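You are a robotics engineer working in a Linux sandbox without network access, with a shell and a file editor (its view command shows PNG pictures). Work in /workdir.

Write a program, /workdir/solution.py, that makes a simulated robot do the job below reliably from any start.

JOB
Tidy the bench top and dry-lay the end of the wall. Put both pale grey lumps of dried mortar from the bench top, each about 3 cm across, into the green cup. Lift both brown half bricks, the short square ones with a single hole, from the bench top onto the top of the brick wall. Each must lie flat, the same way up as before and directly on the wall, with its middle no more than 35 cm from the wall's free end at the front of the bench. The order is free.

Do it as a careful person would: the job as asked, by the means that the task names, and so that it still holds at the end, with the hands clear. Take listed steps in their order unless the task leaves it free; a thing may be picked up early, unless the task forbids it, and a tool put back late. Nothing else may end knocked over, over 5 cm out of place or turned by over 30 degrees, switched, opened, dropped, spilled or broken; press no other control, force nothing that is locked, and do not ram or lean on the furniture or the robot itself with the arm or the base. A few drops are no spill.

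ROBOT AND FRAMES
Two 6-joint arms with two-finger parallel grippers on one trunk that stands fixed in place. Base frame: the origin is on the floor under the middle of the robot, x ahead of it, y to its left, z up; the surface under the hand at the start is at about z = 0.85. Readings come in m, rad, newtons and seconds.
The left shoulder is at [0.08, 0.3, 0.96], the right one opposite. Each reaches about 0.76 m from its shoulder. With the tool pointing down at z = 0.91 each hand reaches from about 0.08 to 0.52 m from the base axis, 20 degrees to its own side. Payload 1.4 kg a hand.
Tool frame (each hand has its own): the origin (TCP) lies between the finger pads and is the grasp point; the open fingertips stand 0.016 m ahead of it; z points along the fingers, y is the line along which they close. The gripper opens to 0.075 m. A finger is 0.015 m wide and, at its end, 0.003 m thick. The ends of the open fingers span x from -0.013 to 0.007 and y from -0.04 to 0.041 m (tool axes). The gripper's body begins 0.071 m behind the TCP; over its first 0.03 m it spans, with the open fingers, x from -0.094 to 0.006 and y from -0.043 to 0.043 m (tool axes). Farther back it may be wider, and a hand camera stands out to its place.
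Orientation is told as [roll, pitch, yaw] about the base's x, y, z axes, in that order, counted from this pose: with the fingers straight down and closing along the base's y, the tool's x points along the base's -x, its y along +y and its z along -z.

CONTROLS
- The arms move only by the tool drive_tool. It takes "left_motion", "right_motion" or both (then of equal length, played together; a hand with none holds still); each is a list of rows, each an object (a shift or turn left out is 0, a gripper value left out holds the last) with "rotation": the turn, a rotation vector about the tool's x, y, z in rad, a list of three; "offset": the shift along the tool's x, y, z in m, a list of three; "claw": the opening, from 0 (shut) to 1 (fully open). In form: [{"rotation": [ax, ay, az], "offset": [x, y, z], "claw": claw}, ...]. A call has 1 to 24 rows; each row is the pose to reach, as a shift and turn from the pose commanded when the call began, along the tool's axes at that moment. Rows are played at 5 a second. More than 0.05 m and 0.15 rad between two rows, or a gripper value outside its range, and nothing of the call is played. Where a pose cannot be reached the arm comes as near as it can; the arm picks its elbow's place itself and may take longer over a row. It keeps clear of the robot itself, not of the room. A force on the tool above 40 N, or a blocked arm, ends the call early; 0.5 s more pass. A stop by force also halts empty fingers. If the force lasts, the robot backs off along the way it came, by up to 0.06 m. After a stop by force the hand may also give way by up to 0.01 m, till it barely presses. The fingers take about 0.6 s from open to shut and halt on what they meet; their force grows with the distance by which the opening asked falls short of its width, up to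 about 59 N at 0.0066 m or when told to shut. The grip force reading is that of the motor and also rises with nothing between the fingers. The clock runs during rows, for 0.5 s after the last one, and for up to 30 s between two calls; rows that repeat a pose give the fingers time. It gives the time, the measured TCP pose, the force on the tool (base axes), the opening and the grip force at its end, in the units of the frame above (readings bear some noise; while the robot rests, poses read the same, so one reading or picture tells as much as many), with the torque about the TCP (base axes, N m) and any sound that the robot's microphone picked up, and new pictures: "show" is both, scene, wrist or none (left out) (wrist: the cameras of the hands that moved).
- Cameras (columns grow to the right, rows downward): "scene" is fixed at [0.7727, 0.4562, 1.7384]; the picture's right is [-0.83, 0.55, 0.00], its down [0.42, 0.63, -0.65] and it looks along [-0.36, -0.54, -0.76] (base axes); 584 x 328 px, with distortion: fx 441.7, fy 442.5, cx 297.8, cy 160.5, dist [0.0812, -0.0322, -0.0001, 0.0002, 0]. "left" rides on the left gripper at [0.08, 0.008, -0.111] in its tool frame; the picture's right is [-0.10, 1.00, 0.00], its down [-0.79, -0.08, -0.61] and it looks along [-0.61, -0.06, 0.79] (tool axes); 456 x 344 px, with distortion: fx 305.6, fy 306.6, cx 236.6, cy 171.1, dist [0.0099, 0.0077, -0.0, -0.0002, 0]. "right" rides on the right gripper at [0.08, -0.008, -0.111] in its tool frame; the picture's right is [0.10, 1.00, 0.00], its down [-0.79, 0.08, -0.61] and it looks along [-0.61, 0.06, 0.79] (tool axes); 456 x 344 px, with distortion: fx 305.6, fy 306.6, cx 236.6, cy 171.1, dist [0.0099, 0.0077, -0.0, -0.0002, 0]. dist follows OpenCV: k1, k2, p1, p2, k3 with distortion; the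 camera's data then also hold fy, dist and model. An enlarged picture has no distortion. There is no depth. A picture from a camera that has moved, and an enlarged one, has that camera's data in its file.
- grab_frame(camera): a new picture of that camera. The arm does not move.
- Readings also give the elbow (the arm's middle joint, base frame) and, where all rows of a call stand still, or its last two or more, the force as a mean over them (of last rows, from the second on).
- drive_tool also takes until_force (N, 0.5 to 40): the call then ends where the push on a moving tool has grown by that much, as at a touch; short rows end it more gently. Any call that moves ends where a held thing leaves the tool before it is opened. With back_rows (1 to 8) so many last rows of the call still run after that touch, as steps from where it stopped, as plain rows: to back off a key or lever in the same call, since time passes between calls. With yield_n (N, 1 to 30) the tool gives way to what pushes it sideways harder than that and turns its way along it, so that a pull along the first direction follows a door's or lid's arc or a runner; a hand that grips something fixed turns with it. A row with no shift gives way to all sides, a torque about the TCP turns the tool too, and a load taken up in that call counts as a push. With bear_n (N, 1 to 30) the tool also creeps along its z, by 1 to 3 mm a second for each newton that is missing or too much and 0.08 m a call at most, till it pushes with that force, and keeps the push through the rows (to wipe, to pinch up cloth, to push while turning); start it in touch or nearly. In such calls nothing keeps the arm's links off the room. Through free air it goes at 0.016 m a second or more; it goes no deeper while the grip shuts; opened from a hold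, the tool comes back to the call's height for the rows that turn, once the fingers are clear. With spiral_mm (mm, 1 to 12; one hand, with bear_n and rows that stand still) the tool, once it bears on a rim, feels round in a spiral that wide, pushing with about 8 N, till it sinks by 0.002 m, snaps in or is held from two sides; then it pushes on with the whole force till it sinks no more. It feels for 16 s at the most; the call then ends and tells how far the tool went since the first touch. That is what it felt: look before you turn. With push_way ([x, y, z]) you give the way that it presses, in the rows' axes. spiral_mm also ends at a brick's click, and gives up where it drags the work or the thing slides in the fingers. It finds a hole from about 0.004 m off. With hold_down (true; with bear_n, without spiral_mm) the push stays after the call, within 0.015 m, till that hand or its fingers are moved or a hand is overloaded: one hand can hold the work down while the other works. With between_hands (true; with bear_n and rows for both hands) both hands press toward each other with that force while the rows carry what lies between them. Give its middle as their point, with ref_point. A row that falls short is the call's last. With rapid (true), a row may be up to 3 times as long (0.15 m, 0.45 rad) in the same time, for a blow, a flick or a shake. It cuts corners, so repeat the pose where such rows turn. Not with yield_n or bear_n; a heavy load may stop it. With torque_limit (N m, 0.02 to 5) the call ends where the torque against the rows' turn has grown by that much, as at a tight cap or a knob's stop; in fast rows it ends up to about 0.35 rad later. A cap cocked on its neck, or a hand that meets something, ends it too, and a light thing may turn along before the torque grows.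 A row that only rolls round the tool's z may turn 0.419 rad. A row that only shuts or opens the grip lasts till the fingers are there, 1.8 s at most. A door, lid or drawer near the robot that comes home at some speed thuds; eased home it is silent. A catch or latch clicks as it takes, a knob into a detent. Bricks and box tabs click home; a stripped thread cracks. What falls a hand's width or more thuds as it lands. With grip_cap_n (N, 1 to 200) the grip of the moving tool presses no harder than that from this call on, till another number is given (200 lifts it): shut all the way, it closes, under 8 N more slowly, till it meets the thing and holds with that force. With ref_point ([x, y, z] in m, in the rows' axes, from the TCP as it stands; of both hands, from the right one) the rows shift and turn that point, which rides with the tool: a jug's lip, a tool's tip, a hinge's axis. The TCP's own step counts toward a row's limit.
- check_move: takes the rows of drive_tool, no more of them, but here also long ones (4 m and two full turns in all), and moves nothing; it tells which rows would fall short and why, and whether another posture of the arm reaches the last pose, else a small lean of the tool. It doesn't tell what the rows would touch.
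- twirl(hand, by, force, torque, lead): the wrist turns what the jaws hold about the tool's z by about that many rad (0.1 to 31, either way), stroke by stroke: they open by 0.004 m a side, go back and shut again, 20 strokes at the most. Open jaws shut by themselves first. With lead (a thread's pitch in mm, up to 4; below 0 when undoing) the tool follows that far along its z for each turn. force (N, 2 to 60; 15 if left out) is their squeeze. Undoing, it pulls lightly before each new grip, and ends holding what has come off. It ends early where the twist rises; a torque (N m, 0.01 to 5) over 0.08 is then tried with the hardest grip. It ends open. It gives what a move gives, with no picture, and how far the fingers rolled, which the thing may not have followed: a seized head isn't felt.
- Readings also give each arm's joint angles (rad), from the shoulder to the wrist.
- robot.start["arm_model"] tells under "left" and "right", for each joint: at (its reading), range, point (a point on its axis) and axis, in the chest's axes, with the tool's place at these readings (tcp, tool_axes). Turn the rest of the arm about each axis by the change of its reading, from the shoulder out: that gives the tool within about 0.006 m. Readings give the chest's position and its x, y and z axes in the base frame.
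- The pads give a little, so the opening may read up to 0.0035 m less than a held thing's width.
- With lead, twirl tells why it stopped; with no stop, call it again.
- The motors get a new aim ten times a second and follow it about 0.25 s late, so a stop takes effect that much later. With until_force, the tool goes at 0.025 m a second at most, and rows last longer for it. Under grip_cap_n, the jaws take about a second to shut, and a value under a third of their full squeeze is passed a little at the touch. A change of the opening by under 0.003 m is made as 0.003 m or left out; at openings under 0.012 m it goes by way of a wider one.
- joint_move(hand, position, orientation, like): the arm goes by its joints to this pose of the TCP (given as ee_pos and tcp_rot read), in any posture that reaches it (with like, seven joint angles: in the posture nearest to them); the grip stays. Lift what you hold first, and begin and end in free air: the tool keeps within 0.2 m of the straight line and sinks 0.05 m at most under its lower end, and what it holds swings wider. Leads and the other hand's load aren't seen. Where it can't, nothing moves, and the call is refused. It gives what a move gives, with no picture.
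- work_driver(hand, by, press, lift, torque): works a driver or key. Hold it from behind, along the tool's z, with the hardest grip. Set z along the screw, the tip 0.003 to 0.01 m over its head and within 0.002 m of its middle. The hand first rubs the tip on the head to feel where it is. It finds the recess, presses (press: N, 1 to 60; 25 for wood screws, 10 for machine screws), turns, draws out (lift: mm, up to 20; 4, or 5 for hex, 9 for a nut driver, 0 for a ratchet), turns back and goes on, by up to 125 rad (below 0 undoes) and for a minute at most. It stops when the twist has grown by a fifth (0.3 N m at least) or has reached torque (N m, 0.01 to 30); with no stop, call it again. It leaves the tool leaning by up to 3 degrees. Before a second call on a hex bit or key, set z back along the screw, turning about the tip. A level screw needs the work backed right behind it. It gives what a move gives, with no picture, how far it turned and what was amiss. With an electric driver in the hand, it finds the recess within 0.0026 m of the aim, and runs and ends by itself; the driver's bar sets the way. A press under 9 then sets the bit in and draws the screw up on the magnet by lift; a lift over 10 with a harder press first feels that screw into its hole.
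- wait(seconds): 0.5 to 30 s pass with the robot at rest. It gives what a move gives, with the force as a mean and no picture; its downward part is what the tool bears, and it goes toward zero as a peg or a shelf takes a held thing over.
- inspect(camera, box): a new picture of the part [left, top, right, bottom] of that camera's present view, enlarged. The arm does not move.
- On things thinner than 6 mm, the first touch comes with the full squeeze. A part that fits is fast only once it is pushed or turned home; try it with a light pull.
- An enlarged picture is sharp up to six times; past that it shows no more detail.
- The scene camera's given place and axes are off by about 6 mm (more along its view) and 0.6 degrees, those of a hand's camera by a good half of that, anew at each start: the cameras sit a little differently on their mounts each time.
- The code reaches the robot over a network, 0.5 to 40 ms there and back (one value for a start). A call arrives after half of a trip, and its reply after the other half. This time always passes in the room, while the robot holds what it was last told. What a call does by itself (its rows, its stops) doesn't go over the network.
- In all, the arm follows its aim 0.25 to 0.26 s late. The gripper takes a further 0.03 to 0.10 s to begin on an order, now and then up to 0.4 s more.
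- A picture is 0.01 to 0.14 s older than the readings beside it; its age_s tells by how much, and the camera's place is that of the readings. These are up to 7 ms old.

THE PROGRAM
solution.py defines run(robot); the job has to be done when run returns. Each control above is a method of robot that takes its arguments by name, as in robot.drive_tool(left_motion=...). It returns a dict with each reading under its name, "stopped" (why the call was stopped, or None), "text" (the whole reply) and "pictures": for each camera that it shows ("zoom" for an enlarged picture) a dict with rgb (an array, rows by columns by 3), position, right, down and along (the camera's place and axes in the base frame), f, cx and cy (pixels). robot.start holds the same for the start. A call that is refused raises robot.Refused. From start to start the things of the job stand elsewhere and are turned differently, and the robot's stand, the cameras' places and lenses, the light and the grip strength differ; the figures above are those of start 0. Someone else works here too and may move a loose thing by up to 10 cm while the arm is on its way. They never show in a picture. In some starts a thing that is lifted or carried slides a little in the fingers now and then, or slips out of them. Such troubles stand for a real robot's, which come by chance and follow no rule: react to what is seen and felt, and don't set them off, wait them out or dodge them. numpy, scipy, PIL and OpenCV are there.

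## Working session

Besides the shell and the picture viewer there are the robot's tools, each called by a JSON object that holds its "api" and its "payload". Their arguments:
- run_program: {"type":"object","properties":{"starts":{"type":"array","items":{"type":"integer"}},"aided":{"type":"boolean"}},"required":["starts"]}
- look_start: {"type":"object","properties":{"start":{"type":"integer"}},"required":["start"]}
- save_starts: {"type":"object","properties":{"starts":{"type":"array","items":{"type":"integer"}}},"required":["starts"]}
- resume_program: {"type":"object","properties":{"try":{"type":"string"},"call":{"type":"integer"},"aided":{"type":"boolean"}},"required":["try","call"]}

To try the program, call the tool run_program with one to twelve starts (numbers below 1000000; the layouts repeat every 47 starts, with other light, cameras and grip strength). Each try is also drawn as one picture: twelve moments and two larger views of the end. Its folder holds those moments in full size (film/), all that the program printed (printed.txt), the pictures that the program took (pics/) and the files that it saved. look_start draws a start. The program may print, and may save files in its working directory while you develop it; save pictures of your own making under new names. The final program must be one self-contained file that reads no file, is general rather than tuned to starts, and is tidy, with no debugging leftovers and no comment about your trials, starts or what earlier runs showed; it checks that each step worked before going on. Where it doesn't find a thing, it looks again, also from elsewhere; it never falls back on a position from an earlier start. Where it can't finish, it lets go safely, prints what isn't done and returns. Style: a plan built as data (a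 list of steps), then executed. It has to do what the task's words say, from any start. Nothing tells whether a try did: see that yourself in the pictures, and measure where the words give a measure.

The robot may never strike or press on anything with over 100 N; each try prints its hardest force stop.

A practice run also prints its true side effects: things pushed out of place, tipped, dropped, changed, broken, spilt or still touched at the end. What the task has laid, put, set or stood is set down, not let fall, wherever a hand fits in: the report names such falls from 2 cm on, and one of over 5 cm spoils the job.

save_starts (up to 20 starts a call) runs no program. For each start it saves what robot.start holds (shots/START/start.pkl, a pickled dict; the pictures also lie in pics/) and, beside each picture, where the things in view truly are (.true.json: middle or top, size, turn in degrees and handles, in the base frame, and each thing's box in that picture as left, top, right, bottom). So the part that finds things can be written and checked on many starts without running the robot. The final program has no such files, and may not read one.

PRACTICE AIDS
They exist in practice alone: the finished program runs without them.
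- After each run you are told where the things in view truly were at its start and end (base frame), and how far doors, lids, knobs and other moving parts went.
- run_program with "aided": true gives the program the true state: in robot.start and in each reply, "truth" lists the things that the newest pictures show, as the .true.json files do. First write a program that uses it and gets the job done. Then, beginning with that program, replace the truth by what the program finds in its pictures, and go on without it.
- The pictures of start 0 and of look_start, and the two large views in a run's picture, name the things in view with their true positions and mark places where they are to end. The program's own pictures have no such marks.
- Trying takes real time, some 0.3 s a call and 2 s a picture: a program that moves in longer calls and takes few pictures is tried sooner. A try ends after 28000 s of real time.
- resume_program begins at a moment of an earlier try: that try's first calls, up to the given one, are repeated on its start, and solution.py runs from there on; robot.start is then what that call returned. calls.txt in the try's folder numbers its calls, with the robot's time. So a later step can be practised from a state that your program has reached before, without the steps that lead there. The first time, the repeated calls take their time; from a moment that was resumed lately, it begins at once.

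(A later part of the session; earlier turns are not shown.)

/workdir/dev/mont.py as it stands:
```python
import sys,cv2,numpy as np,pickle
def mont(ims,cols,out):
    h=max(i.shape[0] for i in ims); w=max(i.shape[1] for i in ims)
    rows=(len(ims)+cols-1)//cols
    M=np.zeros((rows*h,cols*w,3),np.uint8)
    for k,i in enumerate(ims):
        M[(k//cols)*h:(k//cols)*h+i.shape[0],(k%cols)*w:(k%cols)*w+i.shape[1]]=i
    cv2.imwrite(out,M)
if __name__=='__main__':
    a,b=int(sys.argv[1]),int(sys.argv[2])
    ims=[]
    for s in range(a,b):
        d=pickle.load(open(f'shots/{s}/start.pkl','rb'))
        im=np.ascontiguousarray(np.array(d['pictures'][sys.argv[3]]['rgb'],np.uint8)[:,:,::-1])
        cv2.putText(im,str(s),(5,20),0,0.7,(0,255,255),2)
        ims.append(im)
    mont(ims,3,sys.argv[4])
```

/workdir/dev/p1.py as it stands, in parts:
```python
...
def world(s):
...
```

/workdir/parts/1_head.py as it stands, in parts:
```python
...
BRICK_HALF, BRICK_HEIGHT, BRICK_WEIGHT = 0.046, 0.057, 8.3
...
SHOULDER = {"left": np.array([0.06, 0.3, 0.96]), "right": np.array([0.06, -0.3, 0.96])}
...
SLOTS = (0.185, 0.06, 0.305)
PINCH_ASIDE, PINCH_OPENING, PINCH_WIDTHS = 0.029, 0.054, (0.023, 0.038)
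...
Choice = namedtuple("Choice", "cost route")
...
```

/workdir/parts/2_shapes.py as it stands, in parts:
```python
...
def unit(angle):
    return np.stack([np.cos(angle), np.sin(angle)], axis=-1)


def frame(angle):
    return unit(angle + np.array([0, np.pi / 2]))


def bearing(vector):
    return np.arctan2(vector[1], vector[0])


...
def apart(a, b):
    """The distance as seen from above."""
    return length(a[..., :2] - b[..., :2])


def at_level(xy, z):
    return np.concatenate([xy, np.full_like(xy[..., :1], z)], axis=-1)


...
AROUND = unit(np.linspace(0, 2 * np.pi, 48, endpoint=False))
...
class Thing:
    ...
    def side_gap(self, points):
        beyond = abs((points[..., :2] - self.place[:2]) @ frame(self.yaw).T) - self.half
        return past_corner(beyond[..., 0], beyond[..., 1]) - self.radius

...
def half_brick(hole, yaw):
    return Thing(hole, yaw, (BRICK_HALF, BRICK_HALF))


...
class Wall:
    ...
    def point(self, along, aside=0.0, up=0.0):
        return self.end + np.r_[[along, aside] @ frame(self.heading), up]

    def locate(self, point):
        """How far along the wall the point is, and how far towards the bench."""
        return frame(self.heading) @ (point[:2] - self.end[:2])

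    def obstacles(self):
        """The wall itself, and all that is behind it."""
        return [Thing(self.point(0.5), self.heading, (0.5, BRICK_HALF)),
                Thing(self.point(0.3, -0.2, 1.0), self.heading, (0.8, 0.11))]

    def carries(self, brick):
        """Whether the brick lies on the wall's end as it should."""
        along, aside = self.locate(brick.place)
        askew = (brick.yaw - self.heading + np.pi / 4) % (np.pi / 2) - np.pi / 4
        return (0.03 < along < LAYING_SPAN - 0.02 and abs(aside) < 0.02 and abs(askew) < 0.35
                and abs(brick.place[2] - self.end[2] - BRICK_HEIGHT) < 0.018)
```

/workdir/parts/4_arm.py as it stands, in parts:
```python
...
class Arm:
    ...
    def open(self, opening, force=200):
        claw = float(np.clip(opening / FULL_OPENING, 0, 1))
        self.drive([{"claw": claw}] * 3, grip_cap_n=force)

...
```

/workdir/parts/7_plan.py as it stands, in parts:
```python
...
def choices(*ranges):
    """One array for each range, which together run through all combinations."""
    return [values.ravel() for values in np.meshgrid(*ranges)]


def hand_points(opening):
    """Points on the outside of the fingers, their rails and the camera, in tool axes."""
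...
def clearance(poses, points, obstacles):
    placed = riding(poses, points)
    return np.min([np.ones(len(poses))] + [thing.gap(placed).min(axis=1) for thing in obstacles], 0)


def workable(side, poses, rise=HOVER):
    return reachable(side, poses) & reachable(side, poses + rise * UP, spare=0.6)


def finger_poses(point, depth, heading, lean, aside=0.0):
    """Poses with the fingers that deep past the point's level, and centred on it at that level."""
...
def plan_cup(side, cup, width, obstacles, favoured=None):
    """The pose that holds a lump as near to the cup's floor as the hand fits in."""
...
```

```bash
cd /workdir; cat parts/7_plan.py; cat dev/build.sh dev/wrap.py dev/lib.py dev/exp_far.py dev/p1.py
```

```text
# ---------------------------------------------------------------- choosing poses

def choices(*ranges):
    """One array for each range, which together run through all combinations."""
    return [values.ravel() for values in np.meshgrid(*ranges)]


def hand_points(opening):
    """Points on the outside of the fingers, their rails and the camera, in tool axes."""
    fingers = [(x, side * (opening / 2 + 0.003 + taper * back), 0.016 - back)
               for back in np.linspace(0, 0.075, 13) for side in (-1, 1)
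               for x, taper in np.linspace((0.006, 0.33), (-0.005 - 0.9 * back, 0.25), 3)]
    rails = product((-0.094, -0.044, 0.006), (-0.043, 0, 0.043), (-0.06,))
    camera = product((0.069, 0.105), (-0.026, 0.026), (-0.101, -0.137))
    return np.array([*fingers, *rails, *camera])


def riding(poses, points):
    """Where points that are given in tool axes lie at each pose."""
    return poses[..., None, :3] + points @ tool_axes(poses).swapaxes(-1, -2)


def clearance(poses, points, obstacles):
    placed = riding(poses, points)
    return np.min([np.ones(len(poses))] + [thing.gap(placed).min(axis=1) for thing in obstacles], 0)


def workable(side, poses, rise=HOVER):
    return reachable(side, poses) & reachable(side, poses + rise * UP, spare=0.6)


def finger_poses(point, depth, heading, lean, aside=0.0):
    """Poses with the fingers that deep past the point's level, and centred on it at that level."""
    cos, sin = np.cos(lean), np.sin(lean)
    drop = 0.016 * cos + 0.006 * sin - depth
    rear, front = (drop - 0.006 * sin) / cos, (drop + 0.0194 * sin) / (cos + 0.9 * sin)
    local = np.c_[0.45 * front - 0.0067, 0 * lean - aside, (rear + front) / 2]
    poses = np.c_[0 * local, heading + 0 * lean, lean]
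    poses[:, :3] = point - np.einsum("nij,nj->ni", tool_axes(poses), local)
    return poses


def lookout_pose(side, point):
    """A pose at travelling height from which the hand's camera has the point well in view."""
    heading = bearing(point - SHOULDER[side])
    back, lean = choices(np.linspace(0, 0.3, 31), np.linspace(0.1, 0.7, 13))
    poses = np.c_[at_level(point[:2] - np.outer(back, unit(heading)), TRAVEL_Z), heading + 0 * lean, lean]
    eyes = riding(poses, CAMERA_MOUNT[None])[:, 0]
    slant = np.arctan2(apart(eyes, point), eyes[:, 2] - point[2])
    good = reachable(side, poses) & (slant > lean + CAMERA_SLANT - 0.2)
    if not good.any():
        raise Setback("the hand cannot get a view of it")
    return poses[good][np.argmin((back + 0.1 * lean)[good])]


def carry_route(corners, points, obstacles):
    """The lowest route by way of the corners on which the riding points clear the obstacles."""
    first, last = corners[0], corners[-1]
    poses = trace(corners, 0.015)
    poses[:, 2] = first[2]
    placed = riding(poses, points)
    gone = np.r_[0, np.cumsum(pose_distance(poses[1:], poses[:-1]))]
    rise = np.r_[np.zeros(len(poses) - 1), last[2] - first[2]].clip(0)
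    for thing in obstacles:
        gaps = thing.side_gap(placed)
        over = gaps < np.minimum(max(gaps[0].min() - 0.002, 0.002) + 0.3 * gone, 0.02)[:, None]
        rise = np.maximum(rise, (over * (thing.place[2] + thing.above - placed[..., 2])).max(axis=1))
    poses[:, 2] += CARRY_GAP + (rise - 1.5 * abs(gone[:, None] - gone)).max(axis=1)
    return np.vstack([first, poses, last])


def plan_brick(brick, spots, obstacles, favoured=None):
    """The cheapest route, from pinch to release, that takes the brick to one of the spots."""
    turn, aside, lean = choices(np.arange(-2, 2) * np.pi / 2, (-PINCH_ASIDE, PINCH_ASIDE),
                                np.linspace(0.15, 1.0, 18))
    depth = 0.02 - 0.022 * np.clip(lean - 0.78, 0, None)
    hand = hand_points(PINCH_OPENING)
    square = AROUND[::2] / abs(AROUND[::2]).max(axis=1, keepdims=True)
    foot = brick.place + at_level(BRICK_HALF * square @ frame(brick.yaw), -BRICK_HEIGHT)

    def trouble(poses):
        room = clearance(poses, hand, obstacles)
        twist = np.clip(abs(joints_at("right", poses)[:, 4:]) - 0.6, 0, None).sum(axis=1)
        cost = 30 * np.clip(0.014 - room, 0, None) + 0.2 * twist
        return np.where(workable("right", poses) & (room > 0), cost, np.inf)

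    takes = finger_poses(brick.place, depth, brick.yaw % (np.pi / 2) + turn, lean, aside)
    gives = [finger_poses(spot.place, depth, spot.yaw, lean, aside) for spot in spots]
    costs = trouble(takes) + 0.3 * abs(lean - 0.4) + np.clip(lean - 0.7, 0, None) - 0.5 * aside
    if favoured is not None:
        costs += np.minimum(length(takes[:, 3:] - favoured[3:]) + 4 * apart(takes, favoured), 0.2)
    costs = np.reshape([costs + trouble(poses) + 0.15 * rank / len(spots)
                        for rank, poses in enumerate(gives)], -1)
    best = Choice(np.inf, None)
    for index in np.argsort(costs)[:40]:
        if costs[index] >= best.cost:
            break
        take, give = takes[index % len(takes)], np.vstack(gives)[index]
        points = np.vstack([hand, (foot - take[:3]) @ tool_axes(take)])
        for away, beside in product([(0, 0), *(0.06 * AROUND[12:37:6])], (0.0, 0.11)):
            corners = [take, take + [*away, 0, 0, 0], give + [0, beside, 0, 0, 0], give]
            route = carry_route(corners, points, obstacles)
            climb = route[:, 2].max() - max(take[2], give[2]) - CARRY_GAP
            detour = length(np.diff(route[:, :3], axis=0)).sum() - apart(take, give)
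            cost = costs[index] + 3 * climb + 0.4 * detour
            if cost < best.cost and reachable("right", route, spare=0.5).all():
                best = Choice(cost, route)
    return best


def plan_lump(side, lump, obstacles, favoured=None):
    """The roomiest pose with the fingertips on the bench at either side of the lump."""
    turn, lean = choices(np.linspace(-1.6, 1.6, 33), np.linspace(0.0, 0.9, 19))
    heading = bearing(lump.place - SHOULDER[side]) + turn
    poses = finger_poses(lump.place, LUMP_Z - BENCH_Z, heading, lean)
    sight_line = np.linspace(0.3, 1, 5)[:, None] * CAMERA_MOUNT
    room = clearance(poses, np.vstack([hand_points(LUMP_OPENING), sight_line]), obstacles)
    costs = 30 * np.clip(0.022 - room, 0, None) + 0.3 * abs(lean - 0.3) + 0.04 * turn**2
    costs += 0.25 * np.sin(heading - lump.yaw)**2
    if favoured is not None:
        costs += np.minimum(0.5 * length(poses[:, 3:] - favoured[3:]), 0.15)
    costs[~(workable(side, poses) & (room > -0.005))] = np.inf
    return Choice(costs.min(), poses[[costs.argmin()]])


def plan_cup(side, cup, width, obstacles, favoured=None):
    """The pose that holds a lump as near to the cup's floor as the hand fits in."""
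    turn, lean, ahead, height = choices(np.linspace(-0.8, 0.8, 5), np.linspace(0.25, 0.9, 14),
                                        np.linspace(-0.003, 0.018, 8), np.linspace(0.008, 0.04, 17))
    heading = bearing(cup.place - SHOULDER[side]) + turn
    spots = cup.place + np.c_[ahead[:, None] * unit(heading), height + CUP_FLOOR - CUP_HEIGHT]
    poses = finger_poses(spots + [0, 0, LUMP_Z - BENCH_Z], LUMP_Z - BENCH_Z, heading, lean)
    hand = hand_points(width + 0.006)
    placed = riding(poses, hand[hand[:, 0] < 0.01]) - cup.place
    bore = CUP_BORE_RADIUS + placed[..., 2].clip(max=0) * (CUP_RIM_RADIUS - CUP_FOOT_RADIUS) / CUP_HEIGHT
    room = past_corner(bore - length(placed[..., :2]), placed[..., 2]).min(axis=1)
    room = np.minimum(room, clearance(poses, hand, obstacles) - 0.005)
    costs = 100 * np.clip(0.003 - room, 0, None) + 10 * height + 0.1 * lean + 0.08 * turn**2
    if favoured is not None:
        costs += np.minimum(0.5 * length(poses[:, 3:] - favoured[3:]), 0.15)
    costs[~(workable(side, poses, CUP_HEIGHT) & (room > 0))] = np.inf
    note("cup room", room[costs.argmin()], height[costs.argmin()], ahead[costs.argmin()])  # DEV
    return Choice(costs.min(), poses[[costs.argmin()]])


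#!/bin/bash
cd /workdir
if [ "$1" = final ]; then cat parts/*.py | grep -v '# DEV$' > solution.py; else cat parts/*.py dev/wrap.py $@ > solution.py; fi
python3 -c "import ast;ast.parse(open('/workdir/solution.py').read())" && wc -l solution.py


_run = run  # DEV
def run(robot):  # DEV
    np.set_printoptions(suppress=True, linewidth=200)  # DEV
    try:  # DEV
        _run(robot)  # DEV
    finally:  # DEV
        open("notes.txt", "w").write("\n".join(NOTES))  # DEV
import sys,pickle,glob,os; sys.path.insert(0,'/workdir/dev')
from mont import mont
exec(compile(''.join(open(f).read() for f in sorted(glob.glob('/workdir/parts/*.py'))),'sol','exec'))
np.set_printoptions(precision=3,suppress=True,linewidth=170)
def mkview(d):
    v=View.__new__(View); v.__dict__.update(d); v.rgb=v.rgb.astype(np.float32); return v
def dataset():
    for f in sorted(glob.glob('/workdir/runs/*/data.pkl'),key=lambda f:int(f.split('start')[1].split('/')[0])):
        D=pickle.load(open(f,'rb')); D['name']=f.split('start')[1].split('/')[0]
        for v in D['views']: v['v']=mkview(v['view'])
        yield D
def things(D,n): return [t for t in D['truth'] if t['name']==n]
def bgr(x): return np.ascontiguousarray(np.clip(x,0,255).astype(np.uint8)[:,:,::-1])
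import json
def picview(f):
    d=json.load(open(f[:-4]+'.json')); d=d.get('camera',d) if isinstance(d.get('camera'),dict) else d; d['rgb']=cv2.imread(f)[:,:,::-1]; return View(d)
def tool_of(v,side='left'):
    s=1 if side=='left' else -1
    C=np.array([[-0.10*s,1,0],[-0.79,-0.08*s,-0.61],[-0.61,-0.06*s,0.79]]); R=v.axes.T@C
    return v.eye-R@[0.08,0.008*s,-0.111],R

def _run(robot):
    T=robot.start['truth']; job=Job(robot); R=job.arms['right']; job.gauge_wall(); job.survey('bricks')
    def truth(p): return [(u['centre'],u['yaw'],u['tilt']) for u in robot.grab_frame(camera='right')['truth'] if u['name']=='half brick' and apart(np.array(u['centre']),p)<0.06]
    job.seen['bricks'].sort(key=lambda b:apart(b.place,SHOULDER['right']))
    near,far=job.seen['bricks']
    R.open(PINCH_OPENING)
    for _ in range(3):
        try:
            b,route=job.home_in(R,near,spot_brick,job.plan_laying); job.laid.append(job.carry_brick(R,b,route)); print('near ok',route[0]); break
        except Setback as e:
            print(e); job.let_go_safely(); job.survey('bricks'); near,far=sorted(job.seen['bricks'],key=lambda b:apart(b.place,SHOULDER['right'])); R.open(PINCH_OPENING)
    def plan(brick,obst,fav):
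        lean=np.linspace(0.3,1.15,18); P=finger_poses(brick.place,0.017-0.022*np.clip(lean-0.78,0,None),bearing(brick.place-SHOULDER['right']),lean)
        return Choice(0,P[workable('right',P)][:1])
    R.open(0.0)
    b,(hook,)=job.home_in(R,far,spot_brick,plan); print('hook',hook,truth(hook))
    R.move(hook+0.025*UP,step=0.008); R.settle(0.0015); R.move(hook,step=0.006); print(R.settle(0.002,3))
    R.bear(-3.0); R.open(0.02,20); print('spread',R.opening,R.place-hook[:3])
    end=hook-np.r_[0.1*unit(hook[3]+0.15),0,0,0]
    R.play(trace([hook,end],0.006),-6.0); print(R.place-end[:3],R.opening,truth(end))
    R.play(trace([end,np.r_[R.place[:2],end[2:]]],0.003),0.0); R.open(0.0); R.move(R.goal+HOVER*UP,step=0.006); print(truth(end))
exec(open('/workdir/dev/lib.py').read())
import json,time
def world(s):
    T=[]
    for c in ('scene','left','right'):
        for t in json.load(open(f'/workdir/shots/{s}/pics/000_{c}.true.json'))['things']:
            if not any(t['name']==u['name'] and t.get('centre')==u.get('centre') for u in T): T.append(t)
    g=lambda n:[t for t in T if t['name']==n]
    w=g('brick wall top'); c=w[0]['top'] if w else [0.5,-0.391]
    W=Wall(np.array([c[0]-0.19,c[1],WALL_TOP]),0.0)
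    B=[half_brick(np.r_[t['centre'][:2],BRICK_TOP],np.radians(t['yaw'])) for t in g('half brick')]
    L=[Thing(np.r_[t['centre'][:2],LUMP_Z],radius=LUMP_RADIUS,above=0.009) for t in g('mortar dropping')]
    C=[Thing(np.r_[t['centre'][:2],0.935],radius=CUP_RIM_RADIUS) for t in g('mixing cup')]
    K=[Thing(np.r_[t['centre'][:2],0.85+t['size'][2]],np.radians(t['yaw']),(t['size'][0]/2,t['size'][1]/2)) for t in T if 'block' in t['name']]
    return W,B,L,C,K
if __name__=='__main__':
  for s in range(30):
    W,B,L,C,K=world(s); o=f'{s:2} '; laid=[]; t0=time.time(); B=list(B)
    while B:
        spots=[half_brick(W.point(a,0,BRICK_HEIGHT),0.0) for a in SLOTS]; spots=[p for p in spots if all(apart(p.place,l.place)>0.105 for l in laid)]
        P=[(plan_brick(b,spots,[x for x in B+L+C+K+laid+W.obstacles() if x is not b]),b) for b in B]
        p,b=min(P,key=lambda x:x[0].cost); B.remove(b)
        if p.route is None: o+=f' NONE {b.place[:2]} {np.degrees(b.yaw)%90:.0f}'; continue
        r=p.route; sp=min(spots,key=lambda q:apart(q.place,r[-1])); laid.append(sp)
        o+=f" | c{p.cost:.2f} h{np.degrees(r[0,3]):.0f} l{np.degrees(r[0,4]):.0f} s{W.locate(sp.place)[0]:.2f},{W.locate(r[-1])[1]:+.2f} up{r[:,2].max()-r[0,2]:.3f}"
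    o+=f' t{time.time()-t0:.1f}'
    for l in L:
        p=plan_lump('left',l,[x for x in L+C+K if x is not l]); o+=f" | L c{p.cost:.2f} h{np.degrees(p.route[0,3]):.0f} l{np.degrees(p.route[0,4]):.0f}"
    for c in C:
        p=plan_cup('left',c,0.026,[],K); o+=f" | C c{p.cost:.2f} l{np.degrees(p.route[0,4]):.0f} {NOTES[-1][8:]}"
    print(o)
```

```bash
cd /workdir; cat parts/8_job.py
```

```text
# ---------------------------------------------------------------- the job

class Job:
    """What is known of the bench, and the actions that the plan is made of.

    Things are mapped as the right hand finds the wall. A hand's own view of a thing
    differs a little from the map, and the things round it are taken to differ alike.
    """

    def __init__(self, robot):
        self.robot = robot
        self.arms = {side: Arm(robot, side) for side in SHOULDER}
        self.wall, self.rough_wall, self.scene_error = None, None, np.zeros(3)
        self.seen = {"bricks": [], "lumps": [], "cups": [], "blocks": []}
        self.laid, self.binned, self.failures = [], [], []

    # Looking.

    def views(self):
        """The scene camera's view with the arms out of it, then views from the hands."""
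        for arm in self.arms.values():
            arm.park()
        yield scene_mosaic(self.robot), self.scene_error
        for side, pose in LOOKOUTS:
            arm = self.arms[side]
            arm.open(FULL_OPENING)
            arm.travel(np.array(pose))
            view = arm.look()
            arm.park()
            yield view, np.zeros(3)

    def survey(self, *wanted):
        """Map the bench afresh, from as many views as it takes to see the wanted things."""
        self.seen = {kind: [] for kind in self.seen}
        for view, error in self.views():
            for kind, things in self.things_in(view, error).items():
                self.seen[kind] += [thing for thing in things if all(
                    apart(thing.place, known.place) > 0.03 for known in self.seen[kind])]
            note("survey", {k: [t.place.round(3).tolist() for t in v] for k, v in self.seen.items()})  # DEV
            if all(self.candidates(kind, most_failures=1) for kind in wanted):
                return
        for kind in wanted:
            if not self.candidates(kind):
                raise Setback(f"no view shows any {kind} that could be tried")

    def things_in(self, view, error):
        def mapped(things, nearest, farthest):
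            moved = [thing.moved(-error) for thing in things]
            return [thing for thing in moved if nearest < self.wall.locate(thing.place)[1] < farthest]

        cups = find_cups(view)
        lumps = [lump for lump in find_lumps(view) if not any(
            cup.side_gap(view.on_level(view.pixels(lump.place), cup.place[2])) < -0.002 for cup in cups)]
        strays = [brick for brick in mapped(find_bricks(view, WALL_TOP + BRICK_HEIGHT), -0.06, 0.06)
                  if all(apart(brick.place, laid.place) > 0.06 for laid in self.laid)]
        return {"bricks": mapped(find_bricks(view, BRICK_TOP), 0.06, 1) or strays,
                "lumps": mapped(lumps, 0.1, 1), "cups": mapped(cups, 0.1, 1),
                "blocks": mapped(find_blocks(view), 0.12, 1)}

    def failures_at(self, thing):
        return sum(apart(thing.place, place) < 0.008 for place in self.failures)

    def candidates(self, kind, most_failures=3):
        """The things of a kind that have been tried least often where they now lie."""
        fewest = min([most_failures, *map(self.failures_at, self.seen[kind])])
        return [thing for thing in self.seen[kind] if self.failures_at(thing) == fewest]

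    def obstacles(self, mapped, found=None):
        """All that stands round a mapped thing, for a hand that has found it a little way off."""
        shift = np.clip((found or mapped).place - mapped.place, -0.025, 0.025)
        loose = [thing.moved(shift) for things in self.seen.values() for thing in things
                 if thing is not mapped]
        return loose + self.laid + self.wall.obstacles()

    def home_in(self, arm, mapped, spot, plan, hover=HOVER):
        """Look, plan and come nearer until the hand hovers over the start of its route."""
        in_doubt = not self.failures_at(mapped)
        self.failures.append(mapped.place)
        arm.travel(lookout_pose(arm.side, mapped.place))
        thing, favoured = mapped, None
        for tolerance in (0.05, 0.028, 0.028, 0.028, 0.028, 0.028):
            thing = spot(arm.look(), thing)
            note("spotted", thing.place, thing.yaw, "mapped", mapped.place)  # DEV
            if in_doubt and apart(thing.place, mapped.place) > tolerance and arm.taken_at is None:
                raise Setback("it is no longer where it was mapped")
            cost, route = plan(thing, self.obstacles(mapped, thing), favoured)
            if cost == np.inf:
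                raise Setback("there is no room or reach for the hand")
            if pose_distance(arm.goal, route[0] + hover * UP) < 0.008:
                return thing, route
            favoured = route[0]
            arm.travel(favoured + hover * UP)
            arm.settle(0.004, rounds=3)
        raise Setback("the looks at it do not agree")

    # The wall and the half bricks.

    def gauge_wall(self):
        """Find the wall, then measure its end from close by with the hand that lays the bricks."""
        arm = self.arms["right"]
        for count, (view, _) in enumerate(self.views()):
            rough = find_wall(view)
            if rough is not None:
                arm.travel(np.r_[rough.point(-0.02, up=0.07), rough.heading, 0.3])
                self.wall = fit_wall(arm.look(), rough, [0.05, 0.05, 0.03, 0.12, 0.12])
                arm.park()
            if self.wall is not None:
                if count == 0:
                    self.scene_error = at_level((rough.end - self.wall.end)[:2], 0)
                    self.wall = replace(self.wall, heading=rough.heading)
                return
        raise Setback("no view shows the wall's end")

    def plan_laying(self, brick, obstacles, favoured=None):
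        slots = [half_brick(self.wall.point(along, up=BRICK_HEIGHT), self.wall.heading) for along in SLOTS]
        free = [slot for slot in slots if all(apart(slot.place, laid.place) > 0.105 for laid in self.laid)]
        return plan_brick(brick, free, obstacles, favoured)

    def lay_brick(self):
        self.survey("bricks")
        arm = self.arms["right"]
        costs = {brick: self.plan_laying(brick, self.obstacles(brick)).cost
                 for brick in self.candidates("bricks")}
        mapped = min(costs, key=costs.get)
        arm.open(PINCH_OPENING)
        brick, route = self.home_in(arm, mapped, spot_brick, self.plan_laying)
        if not self.wall.carries(brick):
            brick = self.carry_brick(arm, brick, route)
        if not self.wall.carries(brick):
            raise Setback("the half brick does not lie squarely on the wall")
        self.laid.append(brick)

    def carry_brick(self, arm, brick, route):
        """Pinch the brick, take it along the route and let go; gives it as it is then seen."""
        take, give = route[0], route[-1]
        arm.move(take + 0.027 * UP, step=0.008)
        arm.settle(0.0015)
        arm.move(take, step=0.006)
        if arm.settle(0.002, rounds=4) > 0.009:
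            raise Setback("the finger did not go into the hole")
        arm.take(PINCH_WIDTHS)
        arm.bear(BRICK_WEIGHT)
        arm.move(route[1], step=0.006)
        arm.settle(0.006, rounds=3)
        arm.move(*route[2:-1], step=0.02)
        arm.settle(0.003, rounds=4)
        arm.move(give - 0.006 * UP, step=0.005)
        arm.bear(0.0)
        if abs(arm.place[2] - give[2]) > 0.02:
            arm.bear(BRICK_WEIGHT)
            raise Setback("the half brick did not come to rest at the wall's height")
        arm.let_go(PINCH_OPENING)
        arm.move(give + HOVER * UP, step=0.006)
        hole = give[:3] + tool_axes(give) @ ((brick.place - take[:3]) @ tool_axes(take))
        return spot_brick(arm.look(), replace(brick, place=hole))

    # The lumps and the cup.

    def bin_lump(self):
        self.survey("lumps", "cups")
        cup = self.seen["cups"][0]
        costs = {(lump, side): plan_lump(side, lump, self.obstacles(lump)).cost
                 + min(plan_cup(side, cup, 0.026, self.obstacles(cup)).cost, 3)
                 for lump in self.candidates("lumps")[:2] for side in self.arms}
        lump, side = min(costs, key=costs.get)
        self.take_lump(self.arms[side], lump)
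        self.seen["lumps"].remove(lump)
        self.set_into_cup(self.arms[side], cup)

    def take_lump(self, arm, mapped):
        """Feel for the bench at either side of the lump, centre the fingers on it and grip."""
        arm.open(LUMP_OPENING)
        lump, (pose,) = self.home_in(arm, mapped, spot_lump, partial(plan_lump, arm.side))
        self.grip_lump(arm, lump, pose)

    def grip_lump(self, arm, lump, pose):
        for tolerance in (0.002, 0.003, 0.004, 0.02):
            rise = arm.touch_down(pose)
            expected, lump = lump, spot_lump(arm.look(), lump.moved(rise * UP[:3]))
            pose = pose + np.r_[lump.place - expected.place, 0, 0]
            note("close", rise, lump.place, (pose[:3] - arm.place) * 1000)  # DEV
            if apart(pose, arm.place) > 0.02:
                raise Setback("the lump is not between the fingers")
            if apart(pose, arm.place) < tolerance:
                break
            arm.move(arm.pose + 0.014 * UP, pose + 0.014 * UP, step=0.008)
            arm.settle()
        arm.move(arm.goal - 0.005 * UP)
        arm.take(LUMP_WIDTHS, LUMP_SQUEEZE)
        arm.move(pose + HOVER * UP, step=0.01)

    def set_into_cup(self, arm, mapped):
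        def plan(cup, obstacles, favoured):
            return plan_cup(arm.side, cup, arm.opening, obstacles, favoured)

        hover = CUP_HEIGHT
        cup, (pose,) = self.home_in(arm, mapped, spot_cup, plan, hover)
        self.failures.pop()
        arm.move(pose + 0.03 * UP, step=0.01)
        arm.settle()
        arm.move(pose, step=0.006)
        if arm.settle(0.003, rounds=2) > 0.025:
            raise Setback("the hand did not get down into the cup")
        width = arm.opening
        for rise in (0.0, 0.012):
            arm.move(pose + rise * UP)
            arm.let_go(width + 0.008)
            arm.open(arm.opening - 0.0035)
        arm.move(pose + hover * UP, step=0.008)
        if apart(spot_cup(arm.look(), cup).place, pose) > CUP_FOOT_RADIUS:
            raise Setback("the cup is not where the lump was set down")
        arm.open(0.0, LUMP_SQUEEZE)
        if arm.opening > LUMP_WIDTHS[0]:
            raise Setback("the lump has stayed between the fingers")
        self.binned.append(pose[:3] - cup.place)

    def let_go_safely(self):
        for arm in self.arms.values():
            for _ in range(3):
                try:
                    arm.put_back()
                    arm.park()
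                    break
                except (Setback, self.robot.Refused) as trouble:
                    print(f"While clearing the {arm.side} hand: {trouble}")
                    arm.take_stock()


Step = namedtuple("Step", "aim action is_done")
PLAN = [
    Step("gauge the wall's end", Job.gauge_wall, lambda job: job.wall is not None),
    Step("lay the first half brick on the wall", Job.lay_brick, lambda job: len(job.laid) >= 1),
    Step("lay the second half brick on the wall", Job.lay_brick, lambda job: len(job.laid) >= 2),
    Step("put the first lump into the cup", Job.bin_lump, lambda job: len(job.binned) >= 1),
    Step("put the second lump into the cup", Job.bin_lump, lambda job: len(job.binned) >= 2),
]


def run(robot):
    job = Job(robot)
    for step in PLAN:
        for _ in range(2):
            if step.is_done(job):
                break
            try:
                note("=====", step.aim)  # DEV
                step.action(job)
            except (Setback, robot.Refused) as trouble:
                print(f"Could not yet {step.aim}: {trouble}")
                note("!!!!!", trouble)  # DEV
            job.let_go_safely()
    left = [step.aim for step in PLAN if not step.is_done(job)]
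    print("Not done: " + "; ".join(left) if left else "The job is done.")
```

```bash
cd /workdir; ls runs/011_start1 runs/014_start8; ls shots; python3 dev/mp.py 3 shots/{5,8,13,17,26,0}/pics/000_scene.png; cat dev/mp.py
```

```text
runs/011_start1:
calls.txt
film
film.png
notes.txt
pics
printed.txt
solution.py

runs/014_start8:
calls.txt
film
film.png
notes.txt
pics
printed.txt
solution.py
0
1
10
11
12
13
14
15
16
17
18
19
2
20
21
22
23
24
25
26
27
28
29
3
4
47
48
49
5
50
51
52
53
54
55
56
6
7
8
9
import sys,cv2,glob,os
sys.path.insert(0,'/workdir/dev')
from mont import mont
cols=int(sys.argv[1]); ims=[]
for f in sys.argv[2:]:
    im=cv2.imread(f); cv2.putText(im,os.path.basename(f)[:-4],(5,15),0,0.5,(0,255,255),1); ims.append(im)
mont(ims,cols,'/workdir/dev/m.png')
```

View /workdir/dev/m.png

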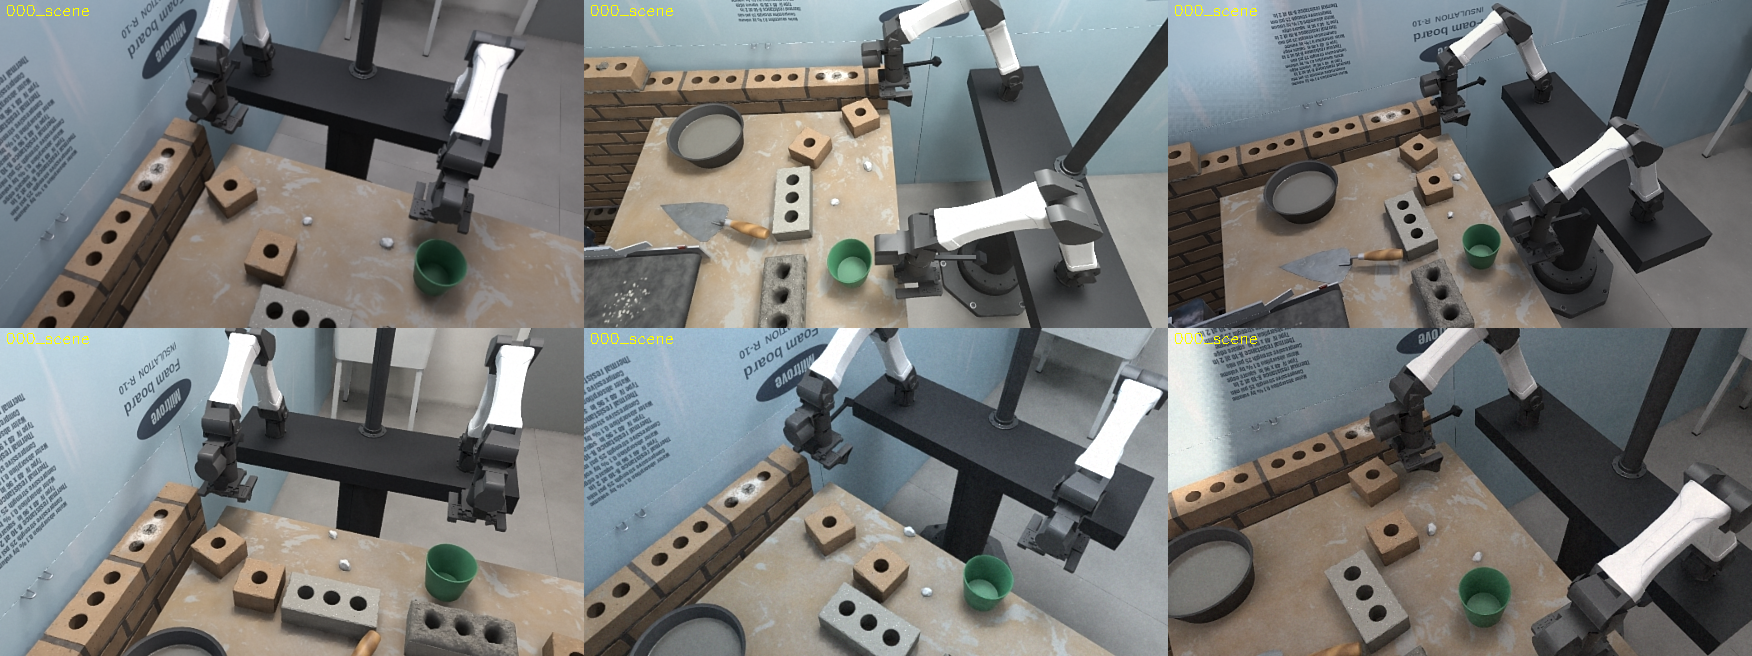

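```bash
cd /workdir; python3 - <<'E'
import re
p='parts/7_plan.py'; s=open(p).read()
s=s.replace('''def plan_brick(brick, spots, obstacles, favoured=None):
    """The cheapest route, from pinch to release, that takes the brick to one of the spots."""
    turn, aside, lean = choices(np.arange(-2, 2) * np.pi / 2, (-PINCH_ASIDE, PINCH_ASIDE),
                                np.linspace(0.15, 1.0, 18))
    depth = 0.02 - 0.022 * np.clip(lean - 0.78, 0, None)
    hand = hand_points(PINCH_OPENING)
    square = AROUND[::2] / abs(AROUND[::2]).max(axis=1, keepdims=True)
    foot = brick.place + at_level(BRICK_HALF * square @ frame(brick.yaw), -BRICK_HEIGHT)
''','''def depth_in_hole(lean):
    """How deep a finger goes into a brick's hole; less so when it leans far."""
    return 0.02 - 0.022 * np.clip(lean - 0.78, 0, None)


def brick_foot(brick):
    square = AROUND[::2] / abs(AROUND[::2]).max(axis=1, keepdims=True)
    return brick.place + at_level(BRICK_HALF * square @ frame(brick.yaw), -BRICK_HEIGHT)


def plan_brick(spots, brick, obstacles, favoured=None):
    """The cheapest route, from pinch to release, that takes the brick to one of the spots."""
    turn, aside, lean = choices(np.arange(-2, 2) * np.pi / 2, (-PINCH_ASIDE, PINCH_ASIDE),
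                                np.linspace(0.15, 1.0, 18))
    depth, hand, foot = depth_in_hole(lean), hand_points(PINCH_OPENING), brick_foot(brick)
''')
s=s.replace('''def plan_lump(side,''','''def plan_drag(wall, brick, obstacles, favoured=None):
    """A route on which shut fingers in the brick's hole draw it nearer, clear of all else."""
    heading = bearing(brick.place - SHOULDER["right"])
    leans = np.arange(0.3 if favoured is None else favoured[4], 1.2, 0.05)
    hooks = finger_poses(brick.place, depth_in_hole(leans) - 0.003, heading, leans)
    best = Choice(np.inf, None)
    for hook, turn, far in product(hooks[workable("right", hooks)][:1], np.linspace(-1.2, 1.2, 17),
                                   (0.03, 0.05, 0.075, 0.1)):
        shift = np.r_[-far * unit(heading + turn), 0]
        route = np.linspace(hook, hook + np.r_[shift, 0, 0], 11)
        swept = brick_foot(brick) + (route - hook)[:, None, :3]
        gaps = np.array([thing.side_gap(swept).min(axis=1) for thing in obstacles]).clip(max=0.025)
        cost = apart(route[-1], SHOULDER["right"]) - gaps[:, -1].min()
        if (cost < best.cost and (gaps > gaps[:, :1] - 0.004).all()
                and wall.has_bench_under(brick.place + shift) and workable("right", route).all()
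                and clearance(route, hand_points(0.02), obstacles).min() > 0.005):
            best = Choice(cost, route[[0, -1]])
    return best


def plan_lump(side,''')
s=s.replace("def plan_cup(side, cup, width, obstacles, favoured=None):","def plan_cup(side, width, cup, obstacles, favoured=None):")
open(p,'w').write(s)
p='parts/2_shapes.py'; s=open(p).read()
s=s.replace('''    def carries(self, brick):''','''    def has_bench_under(self, point):
        """Whether the point is well within the bench's front edge and the one by the wall."""
        return bool((self.locate(point) > (0.06, 0.17)).all())

    def free_slots(self, laid):
        """The half bricks as they could lie on the wall, beside those that are there."""
        slots = [half_brick(self.point(along, up=BRICK_HEIGHT), self.heading) for along in SLOTS]
        return [slot for slot in slots if all(apart(slot.place, b.place) > 0.105 for b in laid)]

    def carries(self, brick):''')
open(p,'w').write(s)
E
cat > dev/p3.py <<'E'
exec(open('/workdir/dev/p1.py').read().split("if __name__")[0])
for s in range(30):
    W,B,L,C,K=world(s); t0=time.time(); rest=L+C+K+W.obstacles(); o=[]
    for b in B:
        for sl in W.free_slots([]):
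            oth=[x for x in B if x is not b]
            p=plan_brick([sl],b,oth+rest)
            q=[plan_brick(W.free_slots([sl]),x,rest+[sl]) for x in oth]
            o.append((min(p.cost,9)+sum(min(x.cost,3) for x in q),b,sl,p,q))
    c,b,sl,p,q=min(o,key=lambda x:x[0])
    d=lambda p:'NONE' if p.route is None else f"c{p.cost:.2f} h{np.degrees(p.route[0,3]):.0f} l{np.degrees(p.route[0,4]):.0f} s{W.locate(p.route[-1])[0]:.2f},{W.locate(p.route[-1])[1]:+.2f} up{p.route[:,2].max()-p.route[0,2]:.3f}"
    out=f'{s:2} {d(p)} | '+' '.join(d(x) for x in q)+f' t{time.time()-t0:.1f}'
    for x,y in zip([x for x in B if x is not b],q):
        if y.route is None or y.route[0,4]>0.76:
            g=plan_drag(W,x,rest+[sl]); out+=' DRAG '+('none' if g.route is None else f'{g.route[0]} {(g.route[1]-g.route[0])[:2]}')
    print(out)
E
python3 dev/p3.py
```

```text
 0 c0.01 h9 l23 s0.06,+0.03 up0.069 | c0.08 h0 l34 s0.18,+0.03 up0.069 t0.7
 1 c0.01 h16 l23 s0.18,+0.03 up0.069 | c0.01 h0 l23 s0.06,+0.03 up0.069 t0.9
 2 c0.02 h38 l23 s0.06,+0.03 up0.069 | c0.04 h4 l29 s0.18,+0.03 up0.069 t0.6
 3 c0.06 h47 l32 s0.18,+0.03 up0.069 | c0.17 h2 l43 s0.06,+0.03 up0.069 t0.6
 4 c0.03 h-3 l26 s0.18,+0.03 up0.069 | c0.01 h58 l23 s0.06,+0.03 up0.069 t0.7
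 5 c0.73 h0 l57 s0.30,+0.03 up0.069 | c0.05 h59 l23 s0.18,+0.03 up0.069 t1.2
 6 c0.03 h41 l26 s0.18,+0.03 up0.069 | c0.01 h52 l23 s0.06,+0.03 up0.069 t0.7
 7 c0.10 h13 l40 s0.18,+0.03 up0.069 | c0.06 h34 l32 s0.06,+0.03 up0.069 t0.5
 8 c0.01 h26 l23 s0.06,+0.03 up0.069 | NONE t0.4 DRAG [ 0.705 -0.102  0.908  0.298  0.95 ] [-0.096 -0.029]
 9 c0.11 h-18 l40 s0.18,+0.03 up0.069 | c0.06 h45 l32 s0.06,+0.03 up0.069 t0.5
10 c0.01 h5 l23 s0.06,+0.03 up0.069 | c0.01 h4 l23 s0.18,+0.03 up0.069 t0.9
11 c0.01 h21 l23 s0.18,+0.03 up0.069 | c0.05 h80 l23 s0.06,+0.03 up0.069 t1.0
12 c0.01 h17 l23 s0.06,+0.03 up0.069 | c0.04 h16 l29 s0.18,+0.03 up0.069 t0.7
13 c0.28 h0 l46 s0.18,+0.03 up0.082 | c0.03 h22 l26 s0.06,+0.03 up0.069 t0.4
14 c0.01 h7 l23 s0.06,+0.03 up0.069 | c0.02 h-7 l23 s0.18,+0.03 up0.069 t0.7
15 c0.01 h3 l23 s0.18,+0.03 up0.069 | c0.16 h72 l37 s0.06,+0.03 up0.069 t0.6
16 c0.02 h58 l23 s0.06,+0.03 up0.069 | c0.01 h2 l23 s0.18,+0.03 up0.069 t1.2
17 c0.03 h-21 l26 s0.06,+0.03 up0.069 | NONE t1.0 DRAG [ 0.648 -0.132  0.906  0.279  0.7  ] [-0.096 -0.027]
18 c0.01 h-16 l23 s0.06,+0.03 up0.069 | c0.02 h-5 l23 s0.18,+0.03 up0.069 t0.8
19 c0.01 h16 l23 s0.06,+0.03 up0.069 | c0.04 h27 l29 s0.18,+0.03 up0.069 t0.7
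20 c0.01 h39 l23 s0.06,+0.03 up0.069 | c0.10 h69 l34 s0.18,+0.03 up0.069 t0.7
21 c0.01 h34 l23 s0.06,+0.03 up0.069 | c0.01 h9 l23 s0.18,+0.03 up0.069 t0.8
22 c0.01 h5 l23 s0.06,+0.03 up0.069 | c0.04 h52 l29 s0.18,+0.03 up0.069 t0.8
23 c0.03 h-29 l23 s0.18,+0.03 up0.069 | c0.01 h22 l23 s0.06,+0.03 up0.069 t0.9
24 c0.15 h31 l40 s0.18,+0.03 up0.082 | c0.02 h19 l23 s0.06,+0.03 up0.069 t0.5
25 c0.10 h37 l40 s0.18,+0.03 up0.069 | c0.20 h73 l43 s0.06,+0.03 up0.069 t0.4
26 c0.09 h-17 l37 s0.06,+0.03 up0.069 | NONE t0.6 DRAG [0.611 0.021 0.906 0.527 0.8  ] [-0.056 -0.083]
27 c0.02 h47 l23 s0.06,+0.03 up0.069 | c0.01 h5 l23 s0.18,+0.03 up0.069 t0.9
28 c0.01 h14 l23 s0.06,+0.03 up0.069 | c0.05 h-9 l26 s0.18,+0.03 up0.069 t1.1
29 c0.03 h75 l23 s0.06,+0.03 up0.069 | c0.01 h9 l23 s0.18,+0.03 up0.069 t1.1
```

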